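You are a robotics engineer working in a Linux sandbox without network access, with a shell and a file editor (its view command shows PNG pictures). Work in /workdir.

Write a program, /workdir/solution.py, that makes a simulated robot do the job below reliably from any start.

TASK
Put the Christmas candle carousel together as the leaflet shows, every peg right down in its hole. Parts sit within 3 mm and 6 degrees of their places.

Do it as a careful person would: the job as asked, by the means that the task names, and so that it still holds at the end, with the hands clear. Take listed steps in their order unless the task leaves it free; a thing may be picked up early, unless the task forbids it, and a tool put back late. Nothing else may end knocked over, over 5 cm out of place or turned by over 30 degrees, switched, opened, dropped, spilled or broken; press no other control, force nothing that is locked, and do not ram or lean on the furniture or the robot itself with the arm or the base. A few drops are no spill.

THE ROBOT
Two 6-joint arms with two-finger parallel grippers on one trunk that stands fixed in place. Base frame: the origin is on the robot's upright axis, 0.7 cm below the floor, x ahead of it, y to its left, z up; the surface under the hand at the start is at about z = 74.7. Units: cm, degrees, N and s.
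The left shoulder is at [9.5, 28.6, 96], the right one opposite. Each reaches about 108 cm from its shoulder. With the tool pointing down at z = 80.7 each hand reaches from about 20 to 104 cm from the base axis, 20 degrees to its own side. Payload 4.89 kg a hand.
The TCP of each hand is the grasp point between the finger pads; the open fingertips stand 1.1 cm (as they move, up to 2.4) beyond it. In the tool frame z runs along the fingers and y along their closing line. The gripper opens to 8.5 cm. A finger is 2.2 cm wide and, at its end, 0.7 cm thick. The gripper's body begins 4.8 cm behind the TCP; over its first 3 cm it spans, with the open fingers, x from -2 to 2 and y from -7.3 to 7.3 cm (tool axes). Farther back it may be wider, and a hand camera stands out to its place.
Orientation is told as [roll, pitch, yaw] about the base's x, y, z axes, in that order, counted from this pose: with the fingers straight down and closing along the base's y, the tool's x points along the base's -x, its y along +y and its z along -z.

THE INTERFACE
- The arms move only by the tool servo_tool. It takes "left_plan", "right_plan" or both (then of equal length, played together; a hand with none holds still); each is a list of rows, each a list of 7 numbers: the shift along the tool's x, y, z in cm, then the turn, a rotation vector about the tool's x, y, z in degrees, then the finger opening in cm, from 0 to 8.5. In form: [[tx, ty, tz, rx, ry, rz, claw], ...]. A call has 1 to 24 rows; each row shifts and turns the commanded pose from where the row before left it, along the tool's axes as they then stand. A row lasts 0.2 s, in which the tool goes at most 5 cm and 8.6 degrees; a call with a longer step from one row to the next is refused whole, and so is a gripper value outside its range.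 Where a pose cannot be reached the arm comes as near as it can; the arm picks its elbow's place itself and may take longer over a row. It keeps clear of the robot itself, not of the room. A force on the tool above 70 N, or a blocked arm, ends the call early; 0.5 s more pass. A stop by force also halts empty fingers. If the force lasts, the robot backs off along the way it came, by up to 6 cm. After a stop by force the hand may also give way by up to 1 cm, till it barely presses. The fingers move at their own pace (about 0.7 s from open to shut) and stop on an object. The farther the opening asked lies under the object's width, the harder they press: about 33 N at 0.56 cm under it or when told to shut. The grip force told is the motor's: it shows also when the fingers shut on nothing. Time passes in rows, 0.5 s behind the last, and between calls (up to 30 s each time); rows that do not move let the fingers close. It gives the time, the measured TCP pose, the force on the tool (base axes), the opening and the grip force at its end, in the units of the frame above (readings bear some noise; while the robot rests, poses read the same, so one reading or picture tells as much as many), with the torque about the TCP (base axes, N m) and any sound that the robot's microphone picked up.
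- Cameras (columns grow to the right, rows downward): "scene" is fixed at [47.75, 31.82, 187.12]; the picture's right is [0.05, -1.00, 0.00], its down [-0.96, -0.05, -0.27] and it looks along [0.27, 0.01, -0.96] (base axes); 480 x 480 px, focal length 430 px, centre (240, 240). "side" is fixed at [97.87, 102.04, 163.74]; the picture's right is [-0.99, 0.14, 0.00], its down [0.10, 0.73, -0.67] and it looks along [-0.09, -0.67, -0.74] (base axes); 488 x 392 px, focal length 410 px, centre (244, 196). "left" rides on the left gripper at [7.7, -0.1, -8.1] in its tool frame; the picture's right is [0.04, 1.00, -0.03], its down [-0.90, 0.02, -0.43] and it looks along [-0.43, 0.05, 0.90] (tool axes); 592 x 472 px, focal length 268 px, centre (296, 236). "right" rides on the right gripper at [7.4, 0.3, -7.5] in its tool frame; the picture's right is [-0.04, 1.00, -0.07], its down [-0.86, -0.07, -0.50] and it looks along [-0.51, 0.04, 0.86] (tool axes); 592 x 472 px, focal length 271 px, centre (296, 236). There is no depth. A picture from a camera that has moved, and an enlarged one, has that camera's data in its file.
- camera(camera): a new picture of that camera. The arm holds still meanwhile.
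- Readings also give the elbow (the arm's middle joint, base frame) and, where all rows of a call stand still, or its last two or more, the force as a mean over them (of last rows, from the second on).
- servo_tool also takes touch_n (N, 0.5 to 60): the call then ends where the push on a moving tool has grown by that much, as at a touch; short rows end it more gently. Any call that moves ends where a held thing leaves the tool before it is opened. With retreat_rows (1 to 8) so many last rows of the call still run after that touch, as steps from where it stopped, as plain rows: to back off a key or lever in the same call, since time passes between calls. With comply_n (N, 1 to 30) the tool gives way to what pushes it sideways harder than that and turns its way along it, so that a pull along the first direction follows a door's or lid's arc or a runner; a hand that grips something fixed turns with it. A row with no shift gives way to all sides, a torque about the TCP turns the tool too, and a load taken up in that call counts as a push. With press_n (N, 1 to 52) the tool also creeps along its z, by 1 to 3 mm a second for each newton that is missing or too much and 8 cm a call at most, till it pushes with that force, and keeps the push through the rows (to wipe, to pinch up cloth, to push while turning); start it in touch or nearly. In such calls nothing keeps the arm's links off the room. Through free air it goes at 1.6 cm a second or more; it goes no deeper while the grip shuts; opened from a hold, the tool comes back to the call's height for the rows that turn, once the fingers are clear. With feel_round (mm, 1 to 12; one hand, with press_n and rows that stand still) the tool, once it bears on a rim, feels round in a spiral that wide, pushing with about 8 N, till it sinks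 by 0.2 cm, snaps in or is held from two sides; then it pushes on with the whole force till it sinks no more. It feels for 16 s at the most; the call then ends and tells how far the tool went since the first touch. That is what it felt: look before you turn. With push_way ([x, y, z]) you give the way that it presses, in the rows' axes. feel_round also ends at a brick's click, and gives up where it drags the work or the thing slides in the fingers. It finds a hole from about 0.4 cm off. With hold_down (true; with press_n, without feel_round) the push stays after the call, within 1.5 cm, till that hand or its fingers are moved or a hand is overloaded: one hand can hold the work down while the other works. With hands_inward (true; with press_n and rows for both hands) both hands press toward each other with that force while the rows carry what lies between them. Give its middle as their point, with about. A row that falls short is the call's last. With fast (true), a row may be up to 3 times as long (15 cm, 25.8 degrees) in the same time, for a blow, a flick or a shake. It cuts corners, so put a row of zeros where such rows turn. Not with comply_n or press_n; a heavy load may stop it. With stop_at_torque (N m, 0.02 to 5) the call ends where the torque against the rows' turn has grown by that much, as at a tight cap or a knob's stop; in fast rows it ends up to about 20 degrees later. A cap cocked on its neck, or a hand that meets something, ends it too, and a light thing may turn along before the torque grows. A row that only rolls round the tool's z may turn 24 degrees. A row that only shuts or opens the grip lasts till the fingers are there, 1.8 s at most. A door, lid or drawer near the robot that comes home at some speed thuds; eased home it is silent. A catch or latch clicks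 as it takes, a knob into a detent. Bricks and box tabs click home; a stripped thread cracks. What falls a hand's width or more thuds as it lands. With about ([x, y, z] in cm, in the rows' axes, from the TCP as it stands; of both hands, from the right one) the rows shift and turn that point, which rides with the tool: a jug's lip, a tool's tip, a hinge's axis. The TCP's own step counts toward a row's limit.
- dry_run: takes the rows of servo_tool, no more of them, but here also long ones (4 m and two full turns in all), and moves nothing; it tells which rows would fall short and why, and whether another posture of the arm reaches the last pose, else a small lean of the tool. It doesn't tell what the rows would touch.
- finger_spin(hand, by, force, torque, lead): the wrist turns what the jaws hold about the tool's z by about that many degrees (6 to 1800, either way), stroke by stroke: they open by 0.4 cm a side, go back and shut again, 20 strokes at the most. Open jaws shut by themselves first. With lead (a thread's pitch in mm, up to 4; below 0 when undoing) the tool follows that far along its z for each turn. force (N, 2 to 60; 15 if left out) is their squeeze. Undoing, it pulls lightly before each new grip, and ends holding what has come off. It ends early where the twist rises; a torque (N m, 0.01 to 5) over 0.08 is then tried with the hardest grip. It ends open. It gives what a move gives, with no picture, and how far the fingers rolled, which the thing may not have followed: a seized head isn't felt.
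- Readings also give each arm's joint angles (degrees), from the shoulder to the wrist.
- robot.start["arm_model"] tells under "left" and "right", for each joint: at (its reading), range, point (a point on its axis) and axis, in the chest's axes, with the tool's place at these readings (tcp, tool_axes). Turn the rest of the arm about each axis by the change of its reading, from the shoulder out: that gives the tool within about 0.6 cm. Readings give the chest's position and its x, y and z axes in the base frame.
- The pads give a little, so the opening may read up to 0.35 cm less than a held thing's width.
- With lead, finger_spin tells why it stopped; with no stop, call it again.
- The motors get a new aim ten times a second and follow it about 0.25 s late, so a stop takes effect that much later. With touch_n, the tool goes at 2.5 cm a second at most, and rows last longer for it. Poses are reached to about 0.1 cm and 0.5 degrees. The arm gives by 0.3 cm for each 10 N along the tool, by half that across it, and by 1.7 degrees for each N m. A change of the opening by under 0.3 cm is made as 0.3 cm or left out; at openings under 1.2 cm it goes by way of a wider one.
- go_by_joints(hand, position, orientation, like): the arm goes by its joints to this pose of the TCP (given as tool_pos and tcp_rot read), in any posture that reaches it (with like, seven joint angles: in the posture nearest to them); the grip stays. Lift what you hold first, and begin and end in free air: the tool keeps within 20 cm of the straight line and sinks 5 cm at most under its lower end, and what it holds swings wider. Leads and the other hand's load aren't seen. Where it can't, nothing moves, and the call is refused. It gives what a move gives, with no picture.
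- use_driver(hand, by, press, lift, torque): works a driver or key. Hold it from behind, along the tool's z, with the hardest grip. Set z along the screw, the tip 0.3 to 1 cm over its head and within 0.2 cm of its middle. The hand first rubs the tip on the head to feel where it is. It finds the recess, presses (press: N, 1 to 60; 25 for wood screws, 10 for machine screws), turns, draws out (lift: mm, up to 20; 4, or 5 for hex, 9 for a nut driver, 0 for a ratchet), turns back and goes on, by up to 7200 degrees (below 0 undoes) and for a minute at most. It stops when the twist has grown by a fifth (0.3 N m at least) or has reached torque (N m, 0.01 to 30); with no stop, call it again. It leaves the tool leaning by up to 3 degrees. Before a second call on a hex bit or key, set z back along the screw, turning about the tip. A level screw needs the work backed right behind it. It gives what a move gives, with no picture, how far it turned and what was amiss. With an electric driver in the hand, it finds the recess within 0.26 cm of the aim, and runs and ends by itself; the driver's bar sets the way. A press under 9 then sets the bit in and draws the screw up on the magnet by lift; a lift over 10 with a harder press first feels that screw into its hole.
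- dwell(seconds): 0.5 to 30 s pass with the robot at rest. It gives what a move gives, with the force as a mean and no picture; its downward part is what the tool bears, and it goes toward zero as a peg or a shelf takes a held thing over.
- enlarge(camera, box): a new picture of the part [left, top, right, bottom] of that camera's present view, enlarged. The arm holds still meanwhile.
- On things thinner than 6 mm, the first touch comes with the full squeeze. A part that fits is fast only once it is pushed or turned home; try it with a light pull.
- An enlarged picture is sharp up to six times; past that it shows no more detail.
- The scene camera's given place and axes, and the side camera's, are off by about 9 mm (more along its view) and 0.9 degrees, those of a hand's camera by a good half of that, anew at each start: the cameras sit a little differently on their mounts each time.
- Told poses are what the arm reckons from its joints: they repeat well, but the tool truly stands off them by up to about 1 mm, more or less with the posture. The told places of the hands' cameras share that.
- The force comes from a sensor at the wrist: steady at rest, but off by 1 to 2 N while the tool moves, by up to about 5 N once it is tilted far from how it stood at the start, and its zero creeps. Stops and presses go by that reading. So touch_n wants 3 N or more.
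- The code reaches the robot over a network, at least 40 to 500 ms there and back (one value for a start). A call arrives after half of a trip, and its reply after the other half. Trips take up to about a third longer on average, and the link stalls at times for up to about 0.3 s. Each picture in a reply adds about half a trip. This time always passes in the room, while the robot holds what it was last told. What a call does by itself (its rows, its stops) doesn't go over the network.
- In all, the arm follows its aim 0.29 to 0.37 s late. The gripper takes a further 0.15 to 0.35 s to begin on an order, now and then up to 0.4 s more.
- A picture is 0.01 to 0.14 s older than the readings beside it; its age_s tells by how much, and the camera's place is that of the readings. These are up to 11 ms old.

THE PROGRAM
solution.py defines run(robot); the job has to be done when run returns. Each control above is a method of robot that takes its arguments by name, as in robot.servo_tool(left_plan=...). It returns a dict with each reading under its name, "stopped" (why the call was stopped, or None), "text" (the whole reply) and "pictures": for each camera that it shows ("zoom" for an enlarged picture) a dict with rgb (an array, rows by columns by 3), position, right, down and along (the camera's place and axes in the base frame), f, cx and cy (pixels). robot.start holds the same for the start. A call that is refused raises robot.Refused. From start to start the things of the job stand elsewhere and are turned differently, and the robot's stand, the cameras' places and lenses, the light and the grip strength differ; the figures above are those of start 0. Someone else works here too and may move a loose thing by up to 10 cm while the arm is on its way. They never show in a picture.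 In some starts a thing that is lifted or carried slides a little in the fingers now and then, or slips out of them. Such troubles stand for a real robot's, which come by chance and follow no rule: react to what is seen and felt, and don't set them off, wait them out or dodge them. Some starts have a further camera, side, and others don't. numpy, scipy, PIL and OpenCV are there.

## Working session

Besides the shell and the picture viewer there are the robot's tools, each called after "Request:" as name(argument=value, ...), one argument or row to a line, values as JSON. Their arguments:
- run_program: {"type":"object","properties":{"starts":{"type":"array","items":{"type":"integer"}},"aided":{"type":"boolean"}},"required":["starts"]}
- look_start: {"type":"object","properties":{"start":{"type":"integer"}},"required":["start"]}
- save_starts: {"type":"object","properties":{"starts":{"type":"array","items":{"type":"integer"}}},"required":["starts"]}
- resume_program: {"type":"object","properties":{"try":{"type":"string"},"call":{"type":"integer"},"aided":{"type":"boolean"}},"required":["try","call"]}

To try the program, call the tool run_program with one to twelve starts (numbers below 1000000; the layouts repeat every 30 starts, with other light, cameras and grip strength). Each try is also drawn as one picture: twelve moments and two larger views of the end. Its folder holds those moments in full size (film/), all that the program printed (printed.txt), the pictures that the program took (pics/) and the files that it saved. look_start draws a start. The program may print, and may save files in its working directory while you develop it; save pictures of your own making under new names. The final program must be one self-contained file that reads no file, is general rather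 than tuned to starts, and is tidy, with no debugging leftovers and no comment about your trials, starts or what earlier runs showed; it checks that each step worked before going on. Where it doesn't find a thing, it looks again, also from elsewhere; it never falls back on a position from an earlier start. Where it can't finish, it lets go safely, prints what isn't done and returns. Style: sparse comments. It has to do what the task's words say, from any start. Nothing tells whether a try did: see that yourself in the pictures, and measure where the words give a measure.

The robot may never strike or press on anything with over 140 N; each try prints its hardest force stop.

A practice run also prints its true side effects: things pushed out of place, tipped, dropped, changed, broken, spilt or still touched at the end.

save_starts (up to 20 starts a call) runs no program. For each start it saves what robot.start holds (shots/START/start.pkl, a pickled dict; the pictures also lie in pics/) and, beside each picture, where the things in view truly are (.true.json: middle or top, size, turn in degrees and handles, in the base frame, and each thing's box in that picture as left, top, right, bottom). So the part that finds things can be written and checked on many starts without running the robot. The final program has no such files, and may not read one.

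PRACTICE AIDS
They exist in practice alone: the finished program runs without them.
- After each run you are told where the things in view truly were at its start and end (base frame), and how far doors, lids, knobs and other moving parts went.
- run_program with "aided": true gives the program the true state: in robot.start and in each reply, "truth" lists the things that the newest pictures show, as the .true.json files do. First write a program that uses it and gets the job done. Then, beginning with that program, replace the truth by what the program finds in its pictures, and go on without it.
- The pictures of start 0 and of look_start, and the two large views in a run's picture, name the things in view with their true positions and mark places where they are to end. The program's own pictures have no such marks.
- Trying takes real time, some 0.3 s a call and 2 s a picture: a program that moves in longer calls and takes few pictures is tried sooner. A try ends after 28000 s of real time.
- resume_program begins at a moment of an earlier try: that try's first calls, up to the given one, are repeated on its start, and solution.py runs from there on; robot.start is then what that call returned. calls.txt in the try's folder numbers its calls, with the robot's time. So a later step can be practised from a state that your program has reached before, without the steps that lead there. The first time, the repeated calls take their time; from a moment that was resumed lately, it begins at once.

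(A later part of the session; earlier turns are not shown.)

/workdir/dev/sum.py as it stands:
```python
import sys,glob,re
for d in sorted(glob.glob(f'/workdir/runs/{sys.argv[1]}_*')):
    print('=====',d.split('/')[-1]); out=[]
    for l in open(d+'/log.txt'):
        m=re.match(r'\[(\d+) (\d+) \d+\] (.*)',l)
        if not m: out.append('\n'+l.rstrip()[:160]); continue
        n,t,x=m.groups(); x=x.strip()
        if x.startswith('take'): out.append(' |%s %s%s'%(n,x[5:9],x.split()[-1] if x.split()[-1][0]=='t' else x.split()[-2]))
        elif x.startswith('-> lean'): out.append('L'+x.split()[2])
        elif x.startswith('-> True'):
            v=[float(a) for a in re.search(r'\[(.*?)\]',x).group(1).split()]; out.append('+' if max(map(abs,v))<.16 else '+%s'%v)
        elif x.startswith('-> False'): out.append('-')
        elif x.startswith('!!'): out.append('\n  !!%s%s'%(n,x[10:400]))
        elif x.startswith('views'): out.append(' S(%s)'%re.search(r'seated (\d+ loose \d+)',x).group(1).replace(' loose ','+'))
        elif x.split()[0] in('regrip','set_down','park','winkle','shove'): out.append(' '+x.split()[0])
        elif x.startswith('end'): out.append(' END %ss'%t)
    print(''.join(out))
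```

Request:
run_program(
  starts=[184,157,158,162,164,168],
)

```text
start 184: the program ran to its end; ended at 729 s after 495 calls; force stops 0; side effects: none; picture: runs/018_start184/film.png
truly, at the start (base frame, cm): carousel fan middle [107.5, 45.8, 77.9], turned 4.0 degrees; carousel roof middle [86.7, 39.7, 76.7], turned 96.0 degrees; snowman turntable middle [95.3, 25.5, 83.9], turned 176.0 degrees; carousel base middle [82.9, 17.5, 76.4], turned -143.0 degrees; carousel pillar middle [73.2, 0.2, 81.5], turned 134.0 degrees; candle holder middle [50.3, -10.6, 76.8], turned -76.0 degrees; carousel candle middle [68.3, 8.0, 78.7], turned 91.0 degrees; wooden fir tree middle [50.8, 6.4, 78.6], turned 31.0 degrees; carousel pillar middle [67.0, -1.5, 81.7], turned -143.0 degrees; candle holder middle [73.9, 33.0, 76.8], turned 135.0 degrees; carousel candle middle [63.2, 6.9, 78.7], turned -89.0 degrees; wooden fir tree middle [60.7, 13.7, 78.6], turned 151.0 degrees; carousel pillar middle [61.5, -5.6, 81.7], turned -64.0 degrees; candle holder middle [37.1, 2.6, 75.4], turned 144.0 degrees; carousel candle middle [57.4, -0.1, 78.7], turned -34.0 degrees; wooden fir tree middle [69.1, 11.9, 78.6], turned -38.0 degrees
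truly, at the end (base frame, cm): carousel fan middle [79.3, 22.4, 94.3], turned -17.0 degrees; carousel roof middle [79.1, 22.4, 88.9], turned 37.0 degrees; snowman turntable middle [79.2, 22.3, 84.8], turned -175.0 degrees; carousel base middle [79.2, 22.3, 76.4], turned -143.0 degrees; carousel pillar middle [73.7, 23.2, 82.5], turned 159.0 degrees; candle holder middle [89.1, 20.9, 77.8], turned -25.0 degrees; carousel candle middle [80.6, 32.3, 81.0], turned 36.0 degrees; wooden fir tree middle [83.5, 16.5, 79.5], turned 175.0 degrees; carousel pillar middle [84.7, 21.6, 82.5], turned -126.0 degrees; candle holder middle [69.3, 23.8, 77.8], turned 129.0 degrees; carousel candle middle [89.1, 20.9, 81.0], turned 76.0 degrees; wooden fir tree middle [74.8, 28.1, 79.5], turned 119.0 degrees; carousel pillar middle [78.4, 16.9, 82.5], turned 35.0 degrees; candle holder middle [80.6, 32.3, 77.8], turned -175.0 degrees; carousel candle middle [69.3, 23.8, 81.0], turned 10.0 degrees; wooden fir tree middle [73.3, 18.0, 79.5], turned 78.0 degrees
The carousel is complete.

start 157: the program ran to its end; ended at 694 s after 421 calls; force stops 0; side effects: none; picture: runs/018_start157/film.png
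truly, at the start (base frame, cm): carousel fan middle [110.3, 57.5, 77.3], turned 6.0 degrees; carousel roof middle [88.9, 55.8, 76.2], turned -40.0 degrees; snowman turntable middle [100.5, 46.9, 83.1], turned -138.0 degrees; carousel base middle [83.3, 32.2, 75.9], turned -125.0 degrees; carousel pillar middle [73.6, 16.5, 80.8], turned 150.0 degrees; candle holder middle [66.8, 30.3, 76.3], turned 7.0 degrees; carousel candle middle [70.8, 19.9, 78.1], turned 80.0 degrees; wooden fir tree middle [72.5, 37.2, 78.0], turned -76.0 degrees; carousel pillar middle [70.2, 10.6, 81.0], turned 53.0 degrees; candle holder middle [51.0, 27.0, 74.9], turned -151.0 degrees; carousel candle middle [66.5, 13.3, 78.1], turned 171.0 degrees; wooden fir tree middle [60.9, 17.1, 78.0], turned -96.0 degrees; carousel pillar middle [66.1, 4.1, 80.8], turned -11.0 degrees; candle holder middle [39.1, 11.6, 75.1], turned 128.0 degrees; carousel candle middle [58.4, 11.6, 78.1], turned -59.0 degrees; wooden fir tree middle [56.3, 32.1, 76.8], turned -87.0 degrees
truly, at the end (base frame, cm): carousel fan middle [83.4, 32.2, 93.2], turned 1.0 degrees; carousel roof middle [83.3, 32.3, 87.9], turned -35.0 degrees; snowman turntable middle [83.4, 32.2, 84.0], turned -152.0 degrees; carousel base middle [83.4, 32.2, 75.9], turned -125.0 degrees; carousel pillar middle [88.6, 33.2, 81.8], turned 156.0 degrees; candle holder middle [92.9, 33.9, 77.2], turned 49.0 degrees; carousel candle middle [85.1, 22.7, 80.3], turned 31.0 degrees; wooden fir tree middle [77.6, 36.2, 78.9], turned -79.0 degrees; carousel pillar middle [82.5, 37.5, 81.8], turned 152.0 degrees; candle holder middle [85.1, 22.7, 77.2], turned -149.0 degrees; carousel candle middle [73.8, 30.5, 80.3], turned -179.0 degrees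; wooden fir tree middle [79.3, 26.5, 78.9], turned 21.0 degrees; carousel pillar middle [84.3, 27.0, 81.8], turned -57.0 degrees; candle holder middle [81.7, 41.8, 77.2], turned 72.0 degrees; carousel candle middle [81.7, 41.7, 80.3], turned -89.0 degrees; wooden fir tree middle [87.3, 38.0, 78.9], turned -156.0 degrees
The carousel is complete.

start 158: the program ran to its end; ended at 621 s after 438 calls; force stops 0; side effects: none; picture: runs/018_start158/film.png
truly, at the start (base frame, cm): carousel fan middle [108.7, 59.0, 78.2], turned 118.0 degrees; carousel roof middle [77.7, 51.9, 77.1], turned -166.0 degrees; snowman turntable middle [92.9, 46.9, 83.9], turned -134.0 degrees; carousel base middle [81.1, 32.8, 76.8], turned -130.0 degrees; carousel pillar middle [75.7, 16.9, 81.8], turned -138.0 degrees; candle holder middle [56.5, 32.1, 76.0], turned -40.0 degrees; carousel candle middle [72.2, 19.6, 78.9], turned -48.0 degrees; wooden fir tree middle [68.5, 1.6, 77.7], turned -177.0 degrees; carousel pillar middle [70.2, 13.6, 81.6], turned 119.0 degrees; candle holder middle [54.5, -1.0, 75.8], turned -176.0 degrees; carousel candle middle [64.7, 16.8, 78.9], turned -122.0 degrees; wooden fir tree middle [48.6, 22.0, 77.7], turned 64.0 degrees; carousel pillar middle [67.5, 6.9, 81.8], turned 176.0 degrees; candle holder middle [66.9, 44.8, 75.8], turned -89.0 degrees; carousel candle middle [62.5, 11.0, 78.9], turned -33.0 degrees; wooden fir tree middle [47.3, 7.6, 77.6], turned -85.0 degrees
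truly, at the end (base frame, cm): carousel fan middle [81.2, 33.0, 93.8], turned 122.0 degrees; carousel roof middle [81.2, 33.0, 88.6], turned 140.0 degrees; snowman turntable middle [81.1, 33.0, 84.7], turned -146.0 degrees; carousel base middle [81.2, 32.9, 76.8], turned -130.0 degrees; carousel pillar middle [86.4, 33.4, 82.6], turned -119.0 degrees; candle holder middle [90.7, 33.8, 78.1], turned -54.0 degrees; carousel candle middle [71.7, 32.1, 81.1], turned -45.0 degrees; wooden fir tree middle [76.7, 27.6, 79.7], turned -98.0 degrees; carousel pillar middle [80.7, 38.2, 82.6], turned -164.0 degrees; candle holder middle [80.3, 42.4, 78.1], turned -108.0 degrees; carousel candle middle [82.1, 23.5, 81.1], turned -126.0 degrees; wooden fir tree middle [86.5, 28.5, 79.7], turned -133.0 degrees; carousel pillar middle [81.7, 27.7, 82.6], turned -93.0 degrees; candle holder middle [82.1, 23.4, 78.1], turned -94.0 degrees; carousel candle middle [80.3, 42.5, 81.1], turned 67.0 degrees; wooden fir tree middle [85.6, 38.2, 79.7], turned 97.0 degrees
The carousel is complete.

start 162: the program ran to its end; ended at 634 s after 420 calls; force stops 0; side effects: none; picture: runs/018_start162/film.png
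truly, at the start (base frame, cm): carousel fan middle [103.1, 57.4, 76.9], turned 99.0 degrees; carousel roof middle [83.0, 49.9, 75.8], turned -130.0 degrees; snowman turntable middle [68.3, 44.6, 81.8], turned -124.0 degrees; carousel base middle [77.3, 30.2, 75.5], turned 131.0 degrees; carousel pillar middle [72.0, 11.4, 80.8], turned -80.0 degrees; candle holder middle [42.9, 17.8, 74.7], turned 88.0 degrees; carousel candle middle [67.0, 16.1, 77.7], turned -71.0 degrees; wooden fir tree middle [44.3, 6.7, 77.6], turned -70.0 degrees; carousel pillar middle [67.3, 6.5, 80.8], turned -33.0 degrees; candle holder middle [45.0, -2.0, 74.7], turned 72.0 degrees; carousel candle middle [62.3, 11.1, 77.7], turned -69.0 degrees; wooden fir tree middle [60.5, 36.1, 76.4], turned -25.0 degrees; carousel pillar middle [62.7, 1.5, 80.8], turned -154.0 degrees; candle holder middle [72.1, 15.8, 75.9], turned 118.0 degrees; carousel candle middle [58.5, 4.0, 77.7], turned -155.0 degrees; wooden fir tree middle [58.2, 11.3, 77.6], turned -36.0 degrees
truly, at the end (base frame, cm): carousel fan middle [77.3, 30.2, 93.3], turned 95.0 degrees; carousel roof middle [77.2, 30.2, 87.9], turned -139.0 degrees; snowman turntable middle [77.2, 30.2, 83.8], turned -137.0 degrees; carousel base middle [77.3, 30.2, 75.5], turned 131.0 degrees; carousel pillar middle [77.7, 35.6, 81.5], turned 0.0 degrees; candle holder middle [67.3, 30.8, 76.8], turned 101.0 degrees; carousel candle middle [67.3, 30.9, 80.0], turned -62.0 degrees; wooden fir tree middle [71.8, 25.4, 78.6], turned -3.0 degrees; carousel pillar middle [71.8, 30.6, 81.5], turned -15.0 degrees; candle holder middle [87.2, 29.5, 76.8], turned 77.0 degrees; carousel candle middle [76.7, 20.2, 80.0], turned 1.0 degrees;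 wooden fir tree middle [82.1, 24.8, 78.6], turned 96.0 degrees; carousel pillar middle [82.7, 29.8, 81.5], turned -133.0 degrees; candle holder middle [76.6, 20.2, 76.8], turned -150.0 degrees; carousel candle middle [87.2, 29.5, 80.0], turned -165.0 degrees; wooden fir tree middle [72.5, 35.6, 78.6], turned -72.0 degrees
The carousel is complete.

start 164: the program ran to its end; ended at 731 s after 424 calls; force stops 0; side effects: none; picture: runs/018_start164/film.png
truly, at the start (base frame, cm): carousel fan middle [99.0, 64.6, 78.2], turned -115.0 degrees; carousel roof middle [78.2, 57.6, 77.1], turned 3.0 degrees; snowman turntable middle [97.5, 37.5, 82.5], turned -161.0 degrees; carousel base middle [74.6, 35.0, 76.8], turned -120.0 degrees; carousel pillar middle [70.3, 16.2, 82.0], turned -133.0 degrees; candle holder middle [67.6, 47.4, 77.2], turned 28.0 degrees; carousel candle middle [62.6, 21.5, 79.0], turned 157.0 degrees; wooden fir tree middle [43.0, 3.2, 77.8], turned -156.0 degrees; carousel pillar middle [67.7, 9.1, 81.8], turned -173.0 degrees; candle holder middle [37.7, 10.1, 77.2], turned 3.0 degrees; carousel candle middle [60.9, 15.3, 79.0], turned 98.0 degrees; wooden fir tree middle [50.4, 2.0, 78.9], turned 70.0 degrees; carousel pillar middle [61.7, 5.8, 82.0], turned -130.0 degrees; candle holder middle [51.4, 29.9, 77.2], turned -110.0 degrees; carousel candle middle [54.9, 12.6, 79.0], turned -94.0 degrees; wooden fir tree middle [38.2, 17.4, 77.8], turned 104.0 degrees
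truly, at the end (base frame, cm): carousel fan middle [74.6, 35.0, 94.5], turned -138.0 degrees; carousel roof middle [74.6, 35.0, 89.1], turned -30.0 degrees; snowman turntable middle [74.6, 35.0, 85.1], turned -126.0 degrees; carousel base middle [74.6, 35.0, 76.8], turned -120.0 degrees; carousel pillar middle [69.3, 33.5, 82.8], turned -121.0 degrees; candle holder middle [84.1, 37.6, 78.1], turned 22.0 degrees; carousel candle middle [72.0, 44.5, 81.3], turned 114.0 degrees; wooden fir tree middle [80.8, 31.4, 79.9], turned -21.0 degrees; carousel pillar middle [73.2, 40.2, 82.8], turned 146.0 degrees; candle holder middle [72.0, 44.5, 78.1], turned -39.0 degrees; carousel candle middle [84.1, 37.6, 81.3], turned 62.0 degrees; wooden fir tree middle [71.0, 28.7, 79.9], turned 88.0 degrees; carousel pillar middle [76.0, 29.7, 82.8], turned -163.0 degrees; candle holder middle [65.1, 32.3, 78.1], turned -104.0 degrees; carousel candle middle [77.2, 25.4, 81.3], turned -112.0 degrees; wooden fir tree middle [78.1, 41.2, 79.9], turned 20.0 degrees
The carousel is complete.

start 168: the program ran to its end; ended at 797 s after 525 calls; force stops 0; side effects: none; picture: runs/018_start168/film.png
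truly, at the start (base frame, cm): carousel fan middle [111.2, 47.2, 76.9], turned -123.0 degrees; carousel roof middle [87.0, 44.0, 75.7], turned 23.0 degrees; snowman turntable middle [99.1, 32.3, 82.5], turned 123.0 degrees; carousel base middle [85.8, 24.9, 75.4], turned -142.0 degrees; carousel pillar middle [79.7, 8.8, 80.5], turned -138.0 degrees; candle holder middle [73.8, 33.0, 75.8], turned 90.0 degrees; carousel candle middle [75.3, 13.6, 77.6], turned -123.0 degrees; wooden fir tree middle [66.4, 0.1, 77.5], turned 30.0 degrees; carousel pillar middle [74.9, 4.5, 80.5], turned -121.0 degrees; candle holder middle [69.4, 29.1, 75.8], turned 110.0 degrees; carousel candle middle [70.5, 9.2, 77.6], turned 17.0 degrees; wooden fir tree middle [55.5, 7.6, 77.5], turned 40.0 degrees; carousel pillar middle [70.1, 0.1, 80.5], turned -61.0 degrees; candle holder middle [52.9, -1.8, 74.5], turned 91.0 degrees; carousel candle middle [65.8, 4.9, 77.6], turned -84.0 degrees; wooden fir tree middle [59.2, 10.6, 77.5], turned -108.0 degrees
truly, at the end (base frame, cm): carousel fan middle [82.3, 29.6, 92.4], turned -124.0 degrees; carousel roof middle [82.3, 29.5, 87.3], turned 37.0 degrees; snowman turntable middle [82.3, 29.6, 83.4], turned 120.0 degrees; carousel base middle [82.3, 29.5, 75.4], turned -142.0 degrees; carousel pillar middle [87.5, 28.9, 81.2], turned -121.0 degrees; candle holder middle [91.8, 28.3, 76.7], turned 137.0 degrees; carousel candle middle [91.8, 28.3, 79.8], turned -57.0 degrees; wooden fir tree middle [76.8, 25.3, 78.4], turned 120.0 degrees; carousel pillar middle [82.9, 34.7, 81.2], turned -39.0 degrees; candle holder middle [81.0, 20.1, 76.7], turned 176.0 degrees; carousel candle middle [83.4, 39.0, 79.8], turned 104.0 degrees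; wooden fir tree middle [87.7, 33.7, 78.4], turned -83.0 degrees; carousel pillar middle [77.1, 30.2, 81.2], turned -29.0 degrees; candle holder middle [83.5, 39.0, 76.7], turned 99.0 degrees; carousel candle middle [72.9, 30.8, 79.8], turned -124.0 degrees; wooden fir tree middle [86.5, 24.1, 78.4], turned -9.0 degrees
The carousel is complete.
```

```bash
cd /workdir && cat > s.sh <<'E'
python3 /workdir/dev/sum.py $1 | sed -E 's/\|[0-9]+ (pill|cand|tree|hold)t([0-9]|180|179)L[0-9]+\+ /./g'
E
chmod +x s.sh; ./s.sh 018
```

```text
===== 018_start157
 S(0+19) |54 turnt0L20+ ...........|236 holdt47L30+ ....S(17+2) |351 rooft1L0+ |366 fan@t0L40+ S(19+0) END 694s
===== 018_start158
 S(0+19) |54 turnt0L5+ .....|144 treet18L15+ .|175 treet100L95 regrip |194 treet71L45+ ..|241 holdt47L25+ |256 holdt49L35+ ...|316 candt0L0+[-0.02, 0.01, -0.16] S(17+2) |369 rooft1L0+ |384 fan@t0L35+ S(19+0) END 620s
===== 018_start162
 S(0+19) |56 turnt0L0+ ...........|237 holdt47L40+ ....S(17+2) |351 rooft1L0+ |366 fan@t0L20+ S(19+0) END 634s
===== 018_start164
 S(0+19) |56 turnt23L30+ ................S(17+2) |352 rooft1L0+ |367 fan@t0L15+ S(19+0) END 730s
===== 018_start168
 S(0+19) park |56 rooft1L0 set_down park |68 holdt1L0 set_down park |80 holdt1L0 set_down S(0+19) |135 turnt0L15+ .......|255 treet19L15+ ...|316 holdt46L30+ ...|376 candt1L5--+ S(17+2) |456 rooft0L0+ |471 fan@t2L40+ S(19+0) END 796s
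===== 018_start184
 S(0+19) park |54 rooft1L0 set_down park |65 holdt0L0 set_down S(0+19) |121 turnt0L10+ .....|212 treet0L10-+ .....|309 holdt47L25+ ....S(17+2) |425 rooft0L0+ |440 fan@t0L30+ S(19+0) END 729s
```

Request:
run_program(
  starts=[171,173,175,176,177,179],
)

```text
start 171: the program ran to its end; ended at 964 s after 514 calls; force stops 0; side effects: none; picture: runs/019_start171/film.png
truly, at the start (base frame, cm): carousel fan middle [106.2, 55.6, 77.8], turned -127.0 degrees; carousel roof middle [75.9, 42.4, 76.7], turned 11.0 degrees; snowman turntable middle [96.3, 36.7, 83.8], turned 127.0 degrees; carousel base middle [82.4, 23.6, 76.4], turned -133.0 degrees; carousel pillar middle [74.3, 12.8, 81.5], turned -69.0 degrees; candle holder middle [60.9, 22.0, 76.8], turned -99.0 degrees; carousel candle middle [69.7, 17.5, 78.6], turned 134.0 degrees; wooden fir tree middle [69.1, 26.9, 78.5], turned 80.0 degrees; carousel pillar middle [67.9, 10.3, 81.3], turned 143.0 degrees; candle holder middle [51.9, 25.7, 75.7], turned -151.0 degrees; carousel candle middle [65.0, 12.8, 78.6], turned -26.0 degrees; wooden fir tree middle [51.4, 3.2, 76.5], turned -89.0 degrees; carousel pillar middle [65.0, 3.5, 81.5], turned -135.0 degrees; candle holder middle [38.2, 8.8, 75.7], turned 130.0 degrees; carousel candle middle [60.4, 8.2, 78.6], turned -82.0 degrees; wooden fir tree middle [58.3, 11.5, 78.5], turned -37.0 degrees
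truly, at the end (base frame, cm): carousel fan middle [79.6, 26.4, 93.7], turned -133.0 degrees; carousel roof middle [79.6, 26.3, 88.4], turned -43.0 degrees; snowman turntable middle [79.6, 26.4, 84.5], turned 119.0 degrees; carousel base middle [79.5, 26.3, 76.4], turned -133.0 degrees; carousel pillar middle [84.9, 26.5, 82.3], turned -51.0 degrees; candle holder middle [89.2, 26.6, 77.7], turned -107.0 degrees; carousel candle middle [79.9, 16.7, 80.8], turned 75.0 degrees; wooden fir tree middle [84.6, 21.5, 79.4], turned -108.0 degrees; carousel pillar middle [79.7, 21.0, 82.3], turned 94.0 degrees; candle holder middle [69.9, 26.0, 77.7], turned -134.0 degrees; carousel candle middle [79.2, 36.0, 80.8], turned 53.0 degrees; wooden fir tree middle [74.4, 31.1, 79.4], turned -56.0 degrees; carousel pillar middle [79.4, 31.7, 82.3], turned -47.0 degrees; candle holder middle [79.9, 16.7, 77.7], turned -121.0 degrees; carousel candle middle [89.2, 26.6, 80.8], turned -90.0 degrees; wooden fir tree middle [84.4, 31.4, 79.4], turned -138.0 degrees
The carousel is complete.

start 173: the program ran to its end; ended at 824 s after 564 calls; force stops 0; side effects: none; picture: runs/019_start173/film.png
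truly, at the start (base frame, cm): carousel fan middle [108.0, 50.8, 76.9], turned -10.0 degrees; carousel roof middle [79.5, 51.2, 75.8], turned -7.0 degrees; snowman turntable middle [92.9, 43.6, 82.6], turned 162.0 degrees; carousel base middle [82.0, 29.7, 75.5], turned -124.0 degrees; carousel pillar middle [73.1, 12.3, 80.3], turned -94.0 degrees; candle holder middle [60.7, 31.3, 75.9], turned 64.0 degrees; carousel candle middle [67.6, 18.8, 77.6], turned 105.0 degrees; wooden fir tree middle [61.2, 38.5, 76.4], turned 170.0 degrees; carousel pillar middle [67.4, 9.7, 80.5], turned 113.0 degrees; candle holder middle [41.6, 12.8, 75.9], turned 148.0 degrees; carousel candle middle [61.8, 16.7, 77.6], turned -105.0 degrees; wooden fir tree middle [73.2, 42.8, 77.5], turned 129.0 degrees; carousel pillar middle [62.8, 5.2, 80.5], turned -136.0 degrees; candle holder middle [47.6, 0.9, 74.8], turned 49.0 degrees; carousel candle middle [58.3, 9.9, 77.6], turned 173.0 degrees; wooden fir tree middle [51.9, -5.4, 76.4], turned -126.0 degrees
truly, at the end (base frame, cm): carousel fan middle [80.4, 30.7, 92.5], turned 2.0 degrees; carousel roof middle [80.5, 30.7, 87.3], turned -35.0 degrees; snowman turntable middle [80.5, 30.7, 83.5], turned 153.0 degrees; carousel base middle [80.5, 30.7, 75.5], turned -124.0 degrees; carousel pillar middle [81.4, 25.5, 81.3], turned -154.0 degrees; candle holder middle [82.2, 21.4, 76.8], turned 147.0 degrees; carousel candle middle [89.8, 32.5, 79.8], turned 101.0 degrees; wooden fir tree middle [84.4, 36.4, 78.4], turned 51.0 degrees; carousel pillar middle [79.5, 35.9, 81.3], turned 66.0 degrees; candle holder middle [78.7, 40.0, 76.8], turned 94.0 degrees; carousel candle middle [78.7, 40.0, 79.8], turned -151.0 degrees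; wooden fir tree middle [76.5, 25.0, 78.4], turned -152.0 degrees; carousel pillar middle [75.3, 29.8, 81.3], turned -116.0 degrees; candle holder middle [89.8, 32.5, 76.8], turned 101.0 degrees; carousel candle middle [71.0, 29.0, 79.8], turned 160.0 degrees; wooden fir tree middle [86.1, 26.8, 78.4], turned 44.0 degrees
Looking again: the holder has slipped out of the fingers
Looking again: the fan has slipped out of the fingers
The carousel is complete.

start 175: the program ran to its end; ended at 622 s after 447 calls; force stops 0; side effects: none; picture: runs/019_start175/film.png
truly, at the start (base frame, cm): carousel fan middle [102.1, 55.6, 76.6], turned -84.0 degrees; carousel roof middle [84.7, 47.7, 75.4], turned 158.0 degrees; snowman turntable middle [94.8, 34.8, 82.5], turned 27.0 degrees; carousel base middle [78.1, 29.3, 75.2], turned -131.0 degrees; carousel pillar middle [72.1, 12.9, 80.4], turned 85.0 degrees; candle holder middle [66.4, 36.4, 75.5], turned -10.0 degrees; carousel candle middle [67.0, 17.3, 77.4], turned 77.0 degrees; wooden fir tree middle [45.9, 6.7, 77.3], turned -10.0 degrees; carousel pillar middle [67.6, 7.9, 80.4], turned -131.0 degrees; candle holder middle [53.9, 27.2, 75.5], turned 57.0 degrees; carousel candle middle [60.9, 13.9, 77.4], turned -115.0 degrees; wooden fir tree middle [36.2, 8.3, 76.1], turned 5.0 degrees; carousel pillar middle [63.2, 2.8, 80.4], turned -153.0 degrees; candle holder middle [40.2, 4.0, 74.1], turned -51.0 degrees; carousel candle middle [58.2, 7.2, 77.4], turned 89.0 degrees; wooden fir tree middle [61.4, 29.6, 77.3], turned 159.0 degrees
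truly, at the end (base frame, cm): carousel fan middle [78.3, 29.3, 92.8], turned -113.0 degrees; carousel roof middle [78.3, 29.3, 87.4], turned 139.0 degrees; snowman turntable middle [78.3, 29.3, 83.4], turned 21.0 degrees; carousel base middle [78.3, 29.3, 75.2], turned -131.0 degrees; carousel pillar middle [77.9, 34.7, 81.2], turned 36.0 degrees; candle holder middle [68.4, 28.5, 76.5], turned 18.0 degrees; carousel candle middle [79.0, 19.4, 79.7], turned 37.0 degrees; wooden fir tree middle [72.8, 34.0, 78.2], turned -25.0 degrees; carousel pillar middle [78.6, 23.8, 81.2], turned 171.0 degrees; candle holder middle [77.6, 39.1, 76.5], turned -17.0 degrees; carousel candle middle [77.6, 39.1, 79.7], turned -35.0 degrees; wooden fir tree middle [83.0, 34.7, 78.2], turned -101.0 degrees; carousel pillar middle [83.7, 29.7, 81.2], turned -138.0 degrees; candle holder middle [79.0, 19.4, 76.5], turned -177.0 degrees; carousel candle middle [68.4, 28.5, 79.7], turned -126.0 degrees; wooden fir tree middle [83.6, 24.5, 78.2], turned -60.0 degrees
The carousel is complete.

start 176: the program ran to its end; ended at 653 s after 453 calls; force stops 0; side effects: none; picture: runs/019_start176/film.png
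truly, at the start (base frame, cm): carousel fan middle [106.7, 53.0, 77.3], turned -20.0 degrees; carousel roof middle [93.7, 65.7, 76.1], turned 24.0 degrees; snowman turntable middle [89.7, 44.6, 83.5], turned 117.0 degrees; carousel base middle [78.3, 34.9, 75.8], turned -127.0 degrees; carousel pillar middle [73.5, 16.6, 81.3], turned 84.0 degrees; candle holder middle [78.3, 19.1, 76.2], turned -35.0 degrees; carousel candle middle [69.6, 19.0, 78.1], turned -121.0 degrees; wooden fir tree middle [41.4, 14.8, 78.0], turned -53.0 degrees; carousel pillar middle [69.1, 11.2, 81.3], turned -129.0 degrees; candle holder middle [46.0, 25.5, 75.0], turned 72.0 degrees; carousel candle middle [63.7, 15.6, 78.1], turned -132.0 degrees; wooden fir tree middle [62.6, 41.4, 78.0], turned 122.0 degrees; carousel pillar middle [64.7, 5.7, 81.3], turned -8.0 degrees; candle holder middle [50.0, -0.6, 74.7], turned 136.0 degrees; carousel candle middle [57.5, 11.4, 78.1], turned 120.0 degrees; wooden fir tree middle [45.0, 7.9, 78.0], turned 34.0 degrees
truly, at the end (base frame, cm): carousel fan middle [78.4, 34.9, 94.2], turned -19.0 degrees; carousel roof middle [78.4, 35.0, 88.6], turned 53.0 degrees; snowman turntable middle [78.4, 34.9, 84.4], turned 112.0 degrees; carousel base middle [78.4, 35.0, 75.8], turned -126.0 degrees; carousel pillar middle [84.0, 35.8, 82.1], turned 100.0 degrees; candle holder middle [68.2, 33.5, 77.2], turned -75.0 degrees; carousel candle middle [68.2, 33.5, 80.5], turned -112.0 degrees; wooden fir tree middle [84.4, 30.5, 79.0], turned 113.0 degrees; carousel pillar middle [79.1, 29.4, 82.1], turned -177.0 degrees; candle holder middle [79.8, 24.8, 77.2], turned -34.0 degrees; carousel candle middle [88.6, 36.5, 80.5], turned -136.0 degrees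; wooden fir tree middle [72.4, 39.4, 79.0], turned 68.0 degrees; carousel pillar middle [72.8, 34.2, 82.1], turned 24.0 degrees; candle holder middle [76.8, 45.1, 77.2], turned -176.0 degrees; carousel candle middle [76.9, 45.1, 80.5], turned 52.0 degrees; wooden fir tree middle [82.8, 41.0, 79.0], turned -126.0 degrees
The carousel is complete.

start 177: the program ran to its end; ended at 824 s after 527 calls; force stops 0; side effects: none; picture: runs/019_start177/film.png
truly, at the start (base frame, cm): carousel fan middle [106.5, 63.8, 76.7], turned 58.0 degrees; carousel roof middle [75.9, 60.8, 75.6], turned 63.0 degrees; snowman turntable middle [88.4, 48.6, 82.9], turned -7.0 degrees; carousel base middle [77.7, 37.0, 75.3], turned -130.0 degrees; carousel pillar middle [71.9, 19.8, 80.7], turned -145.0 degrees; candle holder middle [67.6, 45.2, 75.6], turned 91.0 degrees; carousel candle middle [66.6, 24.2, 77.5], turned -123.0 degrees; wooden fir tree middle [53.2, 37.0, 76.2], turned 73.0 degrees; carousel pillar middle [67.5, 14.4, 80.7], turned 166.0 degrees; candle holder middle [63.4, 42.8, 75.6], turned 26.0 degrees; carousel candle middle [64.0, 17.5, 77.5], turned -75.0 degrees; wooden fir tree middle [53.8, 12.3, 76.1], turned -144.0 degrees; carousel pillar middle [63.1, 9.0, 80.7], turned 50.0 degrees; candle holder middle [35.8, 12.0, 74.2], turned -86.0 degrees; carousel candle middle [57.7, 13.5, 77.5], turned 127.0 degrees; wooden fir tree middle [76.8, 11.0, 74.2], turned -165.0 degrees
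truly, at the end (base frame, cm): carousel fan middle [77.8, 37.1, 93.6], turned 69.0 degrees; carousel roof middle [77.8, 37.0, 88.0], turned 50.0 degrees; snowman turntable middle [77.8, 37.1, 83.8], turned -24.0 degrees; carousel base middle [77.8, 37.0, 75.3], turned -130.0 degrees; carousel pillar middle [83.4, 37.6, 81.5], turned -134.0 degrees; candle holder middle [76.8, 47.2, 76.6], turned 51.0 degrees; carousel candle middle [87.9, 38.0, 79.9], turned -131.0 degrees; wooden fir tree middle [72.1, 41.8, 78.4], turned 68.0 degrees; carousel pillar middle [72.2, 36.4, 81.5], turned -175.0 degrees; candle holder middle [67.6, 36.0, 76.6], turned 22.0 degrees; carousel candle middle [67.6, 36.0, 79.9], turned -61.0 degrees; wooden fir tree middle [73.0, 31.2, 78.4], turned -82.0 degrees; carousel pillar middle [77.3, 42.6, 81.5], turned 139.0 degrees; candle holder middle [88.0, 38.0, 76.6], turned -92.0 degrees; carousel candle middle [78.8, 26.9, 79.9], turned -112.0 degrees; wooden fir tree middle [82.6, 42.8, 78.4], turned -148.0 degrees
Looking again: the fan has slipped out of the fingers
The carousel is complete.

start 179: the program ran to its end; ended at 700 s after 519 calls; force stops 0; side effects: none; picture: runs/019_start179/film.png
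truly, at the start (base frame, cm): carousel fan middle [101.3, 65.2, 76.9], turned 136.0 degrees; carousel roof middle [70.7, 45.2, 75.6], turned -67.0 degrees; snowman turntable middle [99.8, 37.6, 82.6], turned 62.0 degrees; carousel base middle [80.2, 30.6, 75.5], turned -126.0 degrees; carousel pillar middle [76.5, 12.4, 80.4], turned -87.0 degrees; candle holder middle [60.1, 30.9, 75.8], turned 148.0 degrees; carousel candle middle [70.5, 18.7, 77.6], turned -151.0 degrees; wooden fir tree middle [77.8, 16.8, 77.5], turned -174.0 degrees; carousel pillar middle [70.9, 9.5, 80.6], turned -132.0 degrees; candle holder middle [60.9, 22.3, 75.8], turned 20.0 degrees; carousel candle middle [66.1, 13.9, 77.6], turned 6.0 degrees; wooden fir tree middle [46.5, 7.3, 77.5], turned 38.0 degrees; carousel pillar middle [66.5, 4.7, 80.6], turned -132.0 degrees; candle holder middle [49.4, -0.9, 74.7], turned -61.0 degrees; carousel candle middle [61.7, 9.1, 77.6], turned -132.0 degrees; wooden fir tree middle [46.9, 18.7, 76.4], turned 54.0 degrees
truly, at the end (base frame, cm): carousel fan middle [80.3, 30.6, 92.6], turned 108.0 degrees; carousel roof middle [80.3, 30.5, 87.4], turned -126.0 degrees; snowman turntable middle [80.3, 30.6, 83.5], turned 15.0 degrees; carousel base middle [80.3, 30.6, 75.5], turned -126.0 degrees; carousel pillar middle [75.1, 29.8, 81.3], turned -74.0 degrees; candle holder middle [89.8, 32.1, 76.8], turned 129.0 degrees; carousel candle middle [70.8, 29.1, 79.9], turned -138.0 degrees; wooden fir tree middle [76.2, 24.9, 78.4], turned -157.0 degrees; carousel pillar middle [81.1, 25.4, 81.3], turned 170.0 degrees; candle holder middle [78.8, 40.1, 76.8], turned -62.0 degrees; carousel candle middle [81.8, 21.1, 79.9], turned -42.0 degrees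; wooden fir tree middle [84.4, 36.2, 78.4], turned 37.0 degrees; carousel pillar middle [79.5, 35.8, 81.3], turned 177.0 degrees; candle holder middle [81.8, 21.1, 76.8], turned 64.0 degrees; carousel candle middle [78.8, 40.1, 79.9], turned 118.0 degrees; wooden fir tree middle [85.9, 26.5, 78.4], turned -107.0 degrees
Looking again: the turntable has slipped out of the fingers
Looking again: the turntable has slipped out of the fingers
The carousel is complete.
```

```bash
cd /workdir && ./s.sh 019
```

```text
===== 019_start171
 S(0+19) park |56 rooft1L0 set_down park |67 treet0L0 set_down S(0+19) |125 turnt0L10+ .......|246 treet100L99 regrip |264 treet71L35+ ...|326 holdt48L40+ ....S(17+2) |442 rooft0L0+ |457 fan@t0L30+ S(19+0) END 964s
===== 019_start173
 S(0+19) S(0+19) |97 turnt0L5+ .....|187 treet0L10-+ ....|269 holdt1L0 S(11+8) ......S(17+2) |446 rooft1L0+ |461 fan@t0L30 S(18+1) |510 fan@t0L30+ S(19+0) END 824s
===== 019_start175
 S(0+19) |56 turnt0L10+ ...........|237 holdt49L25+ ...|297 candt3L5-+[0.05, -0.24, -0.08] S(17+2) |375 rooft1L5+ |390 fan@t1L20+ S(19+0) END 622s
===== 019_start176
 S(0+19) |56 turnt0L0+ ........|193 holdt47L10+ |208 holdt2L10-+ |229 holdt47L40+[0.01, 0.06, 0.18] |245 holdt110L100 regrip |263 holdt71L40+ ....S(17+2) |381 rooft1L5+ |396 fan@t0L30+ S(19+0) END 652s
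===== 019_start177
 S(0+19) |54 turnt0L0+ ......|160 treet100L95 regrip |178 treet71L35+ |196 treet63L75 regrip |214 treet71L35-+ .|258 holdt47L15+ ......S(17+2) |405 rooft1L0+ |420 fan@t0L30 S(18+1) |471 fan@t0L35+ S(19+0) END 824s
===== 019_start179
 S(0+19) |56 turnt0L15 S(0+19) park |103 turnt101L130 set_down
  !!112 the turntable has slipped out of the fingers S(0+19) |150 turnt22L40+ ................S(17+2) |447 rooft9L0+ |465 fan@t0L20+ S(19+0) END 700s
```

```bash
cd /workdir; for s in 173 177 179; do echo == $s; grep -n -B7 -A1 "survey$" runs/019_start$s/log.txt | grep -v "fit " | cut -c1-190 | head -34; done
```

```text
== 173
4-[54 54 80] find_parts 
5-[54 54 101]    views [2, 4, 6, 8, 10, 1, 16] scale 0.963 base@[82.  29.7 75.4] t0 mat z 74.54 seated 0 loose 19 roof@[79.5 51.1 75.7] t1 m0.72; fan@[108.   50.7  76.7] t0 m0.67; turntable@
8-[54 54 101] move_base
9-[56 86 125]    servo {'touch_n': 6}  F [0.4, 0.7, -0.4] w 8.51
10-[57 88 130]    servo {'touch_n': 18}  F [3.2, -1.6, -0.3] w 8.51
11:[58 89 133] survey
--
195-[277 446 754]    servo {'touch_n': 6}  F [-0.3, 0.7, 0.2] w 3.47
196-[277 446 754] seize holder@[41.6 12.8 75.8] t1 
197-[278 448 758]     left w 1.79 F [0.5 0.6 0.3]
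198-[278 448 758]    -> lean 0 w 1.79 q [-22.   1.  -0.   3.]
199-[279 450 763]    servo {} stopped in row 6 ( F [-0.2, 0.9, -1.2] w 1.01
200-[279 450 763]    FULL stopped in row 6 (left hand): the held thing left the tool; the commanded pose is now the measured one
201:[279 450 763] survey
--
298-[404 637 1095] press_in   
299-[406 642 1109]    servo {'touch_n': 6} stopped in row 9 ( F [0.8, 0.6, 0.2] w 1.29
300-[406 642 1109]    -> True off [-0.07  0.   -0.09] q [0. 5. 0. 2.]
301:[407 644 1115] survey
--
328-[469 718 1247]    servo {'touch_n': 6}  F [0.1, 1.3, 0.0] w 3.08
329-[469 718 1247] seize fan@[108.   50.8  76.7] t0 
330-[470 720 1251]     left w 1.43 F [ 0.6  1.1 -0.1]
331-[470 720 1251]    -> lean 30 w 1.43 q [ 14.  30.  -6. -10.]
332-[471 722 1256]    servo {} stopped in row 6 ( F [0.7, 0.9, -0.6] w 0.67
333:[471 722 1256] survey
--
350-[521 779 1370] press_in   
351-[523 784 1383]    servo {'touch_n': 6} stopped in row 9 ( F [-0.1, 1.0, 1.3] w 1.43
352-[523 784 1383]    -> True off [-0.02 -0.07 -0.07] q [-1. 30.  7. 12.]
353:[524 786 1389] survey
== 177
301-[361 638 1121] press_in   
302-[363 642 1132]    servo {'touch_n': 6} stopped in row 9 ( F [0.3, -0.6, 1.4] w 1.41
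303-[363 642 1132]    -> True off [-0.05  0.01 -0.08] q [ 7.  5. -1. -4.]
304:[364 644 1137] survey
--
329-[428 720 1273]    servo {'touch_n': 6}  F [0.9, -1.7, 1.8] w 3.12
330-[428 720 1273] seize fan@[106.4  63.8  76.7] t0 
331-[429 721 1278]     left w 1.61 F [ 0.9 -2.   1.7]
332-[429 721 1278]    -> lean 30 w 1.61 q [ 21.  30.  -5. -10.]
333-[430 724 1285]    servo {} stopped in row 6 ( F [0.4, -1.6, 1.1] w 0.68
334-[430 724 1285]    FULL stopped in row 6 (left hand): the held thing left the tool; the commanded pose is now the measured one
335:[430 724 1285] survey
--
352-[482 780 1391] press_in   
353-[484 785 1401]    servo {'touch_n': 6} stopped in row 10  F [1.0, -1.9, 2.6] w 1.61
354-[484 785 1401]    -> True off [-0.02 -0.01 -0.02] q [ 3. 34.  9. 14.]
355:[485 786 1409] survey
== 179
13-[63 79 145]    servo {'touch_n': 6}  F [-1.0, -1.3, -0.1] w 2.12
14-[63 79 145] seize turntable@[99.9 37.6 82.7] t0 
15-[64 81 148]     left w 0.56 F [-0.9 -0.8 -0.3]
16-[64 81 148]    -> lean 15 w 0.56 q [  6.  15.  -3. -10.]
17-[65 82 151]    servo {} stopped in row 5 ( F [-1.0, -1.3, -0.7] w 0.0
18-[65 82 151]    FULL stopped in row 5 (left hand): the held thing left the tool; the commanded pose is now the measured one
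19:[65 82 151] survey
--
29-[110 124 215]    servo {'touch_n': 6}  F [-1.2, -1.0, -0.5] w 8.0
30-[110 124 215] seize turntable@[112.6  33.6  75.3] t101 
31-[111 126 218]     left w 6.28 F [-1.5 -1.   2.3]
32-[111 126 218]    -> lean 130 w 6.28 q [  9.  27. -14. -46.]
33-[111 126 218] set_down  
34-[112 128 221]    servo {} stopped in row 4 ( F [-1.3, -1.4, -0.7] w 5.6
35-[112 128 221] !! SETBACK the turntable has slipped out of the fingers 
36:[112 128 221] survey
--
298-[406 584 1134] press_in   
299-[408 588 1144]    servo {'touch_n': 6} stopped in row 9 ( F [-0.6, -0.3, 0.7] w 1.28
300-[408 588 1144]    -> True off [-0.01 -0.06 -0.08] q [ 1.  0. -0. -1.]
301:[409 590 1148] survey
--
339-[477 663 1288] press_in   
340-[479 667 1297]    servo {'touch_n': 6} stopped in row 9 ( F [-1.2, -0.7, 0.0] w 1.48
341-[479 667 1297]    -> True off [-0.   -0.08 -0.03] q [  3.  20.  -4. -14.]
342:[480 668 1302] survey
```

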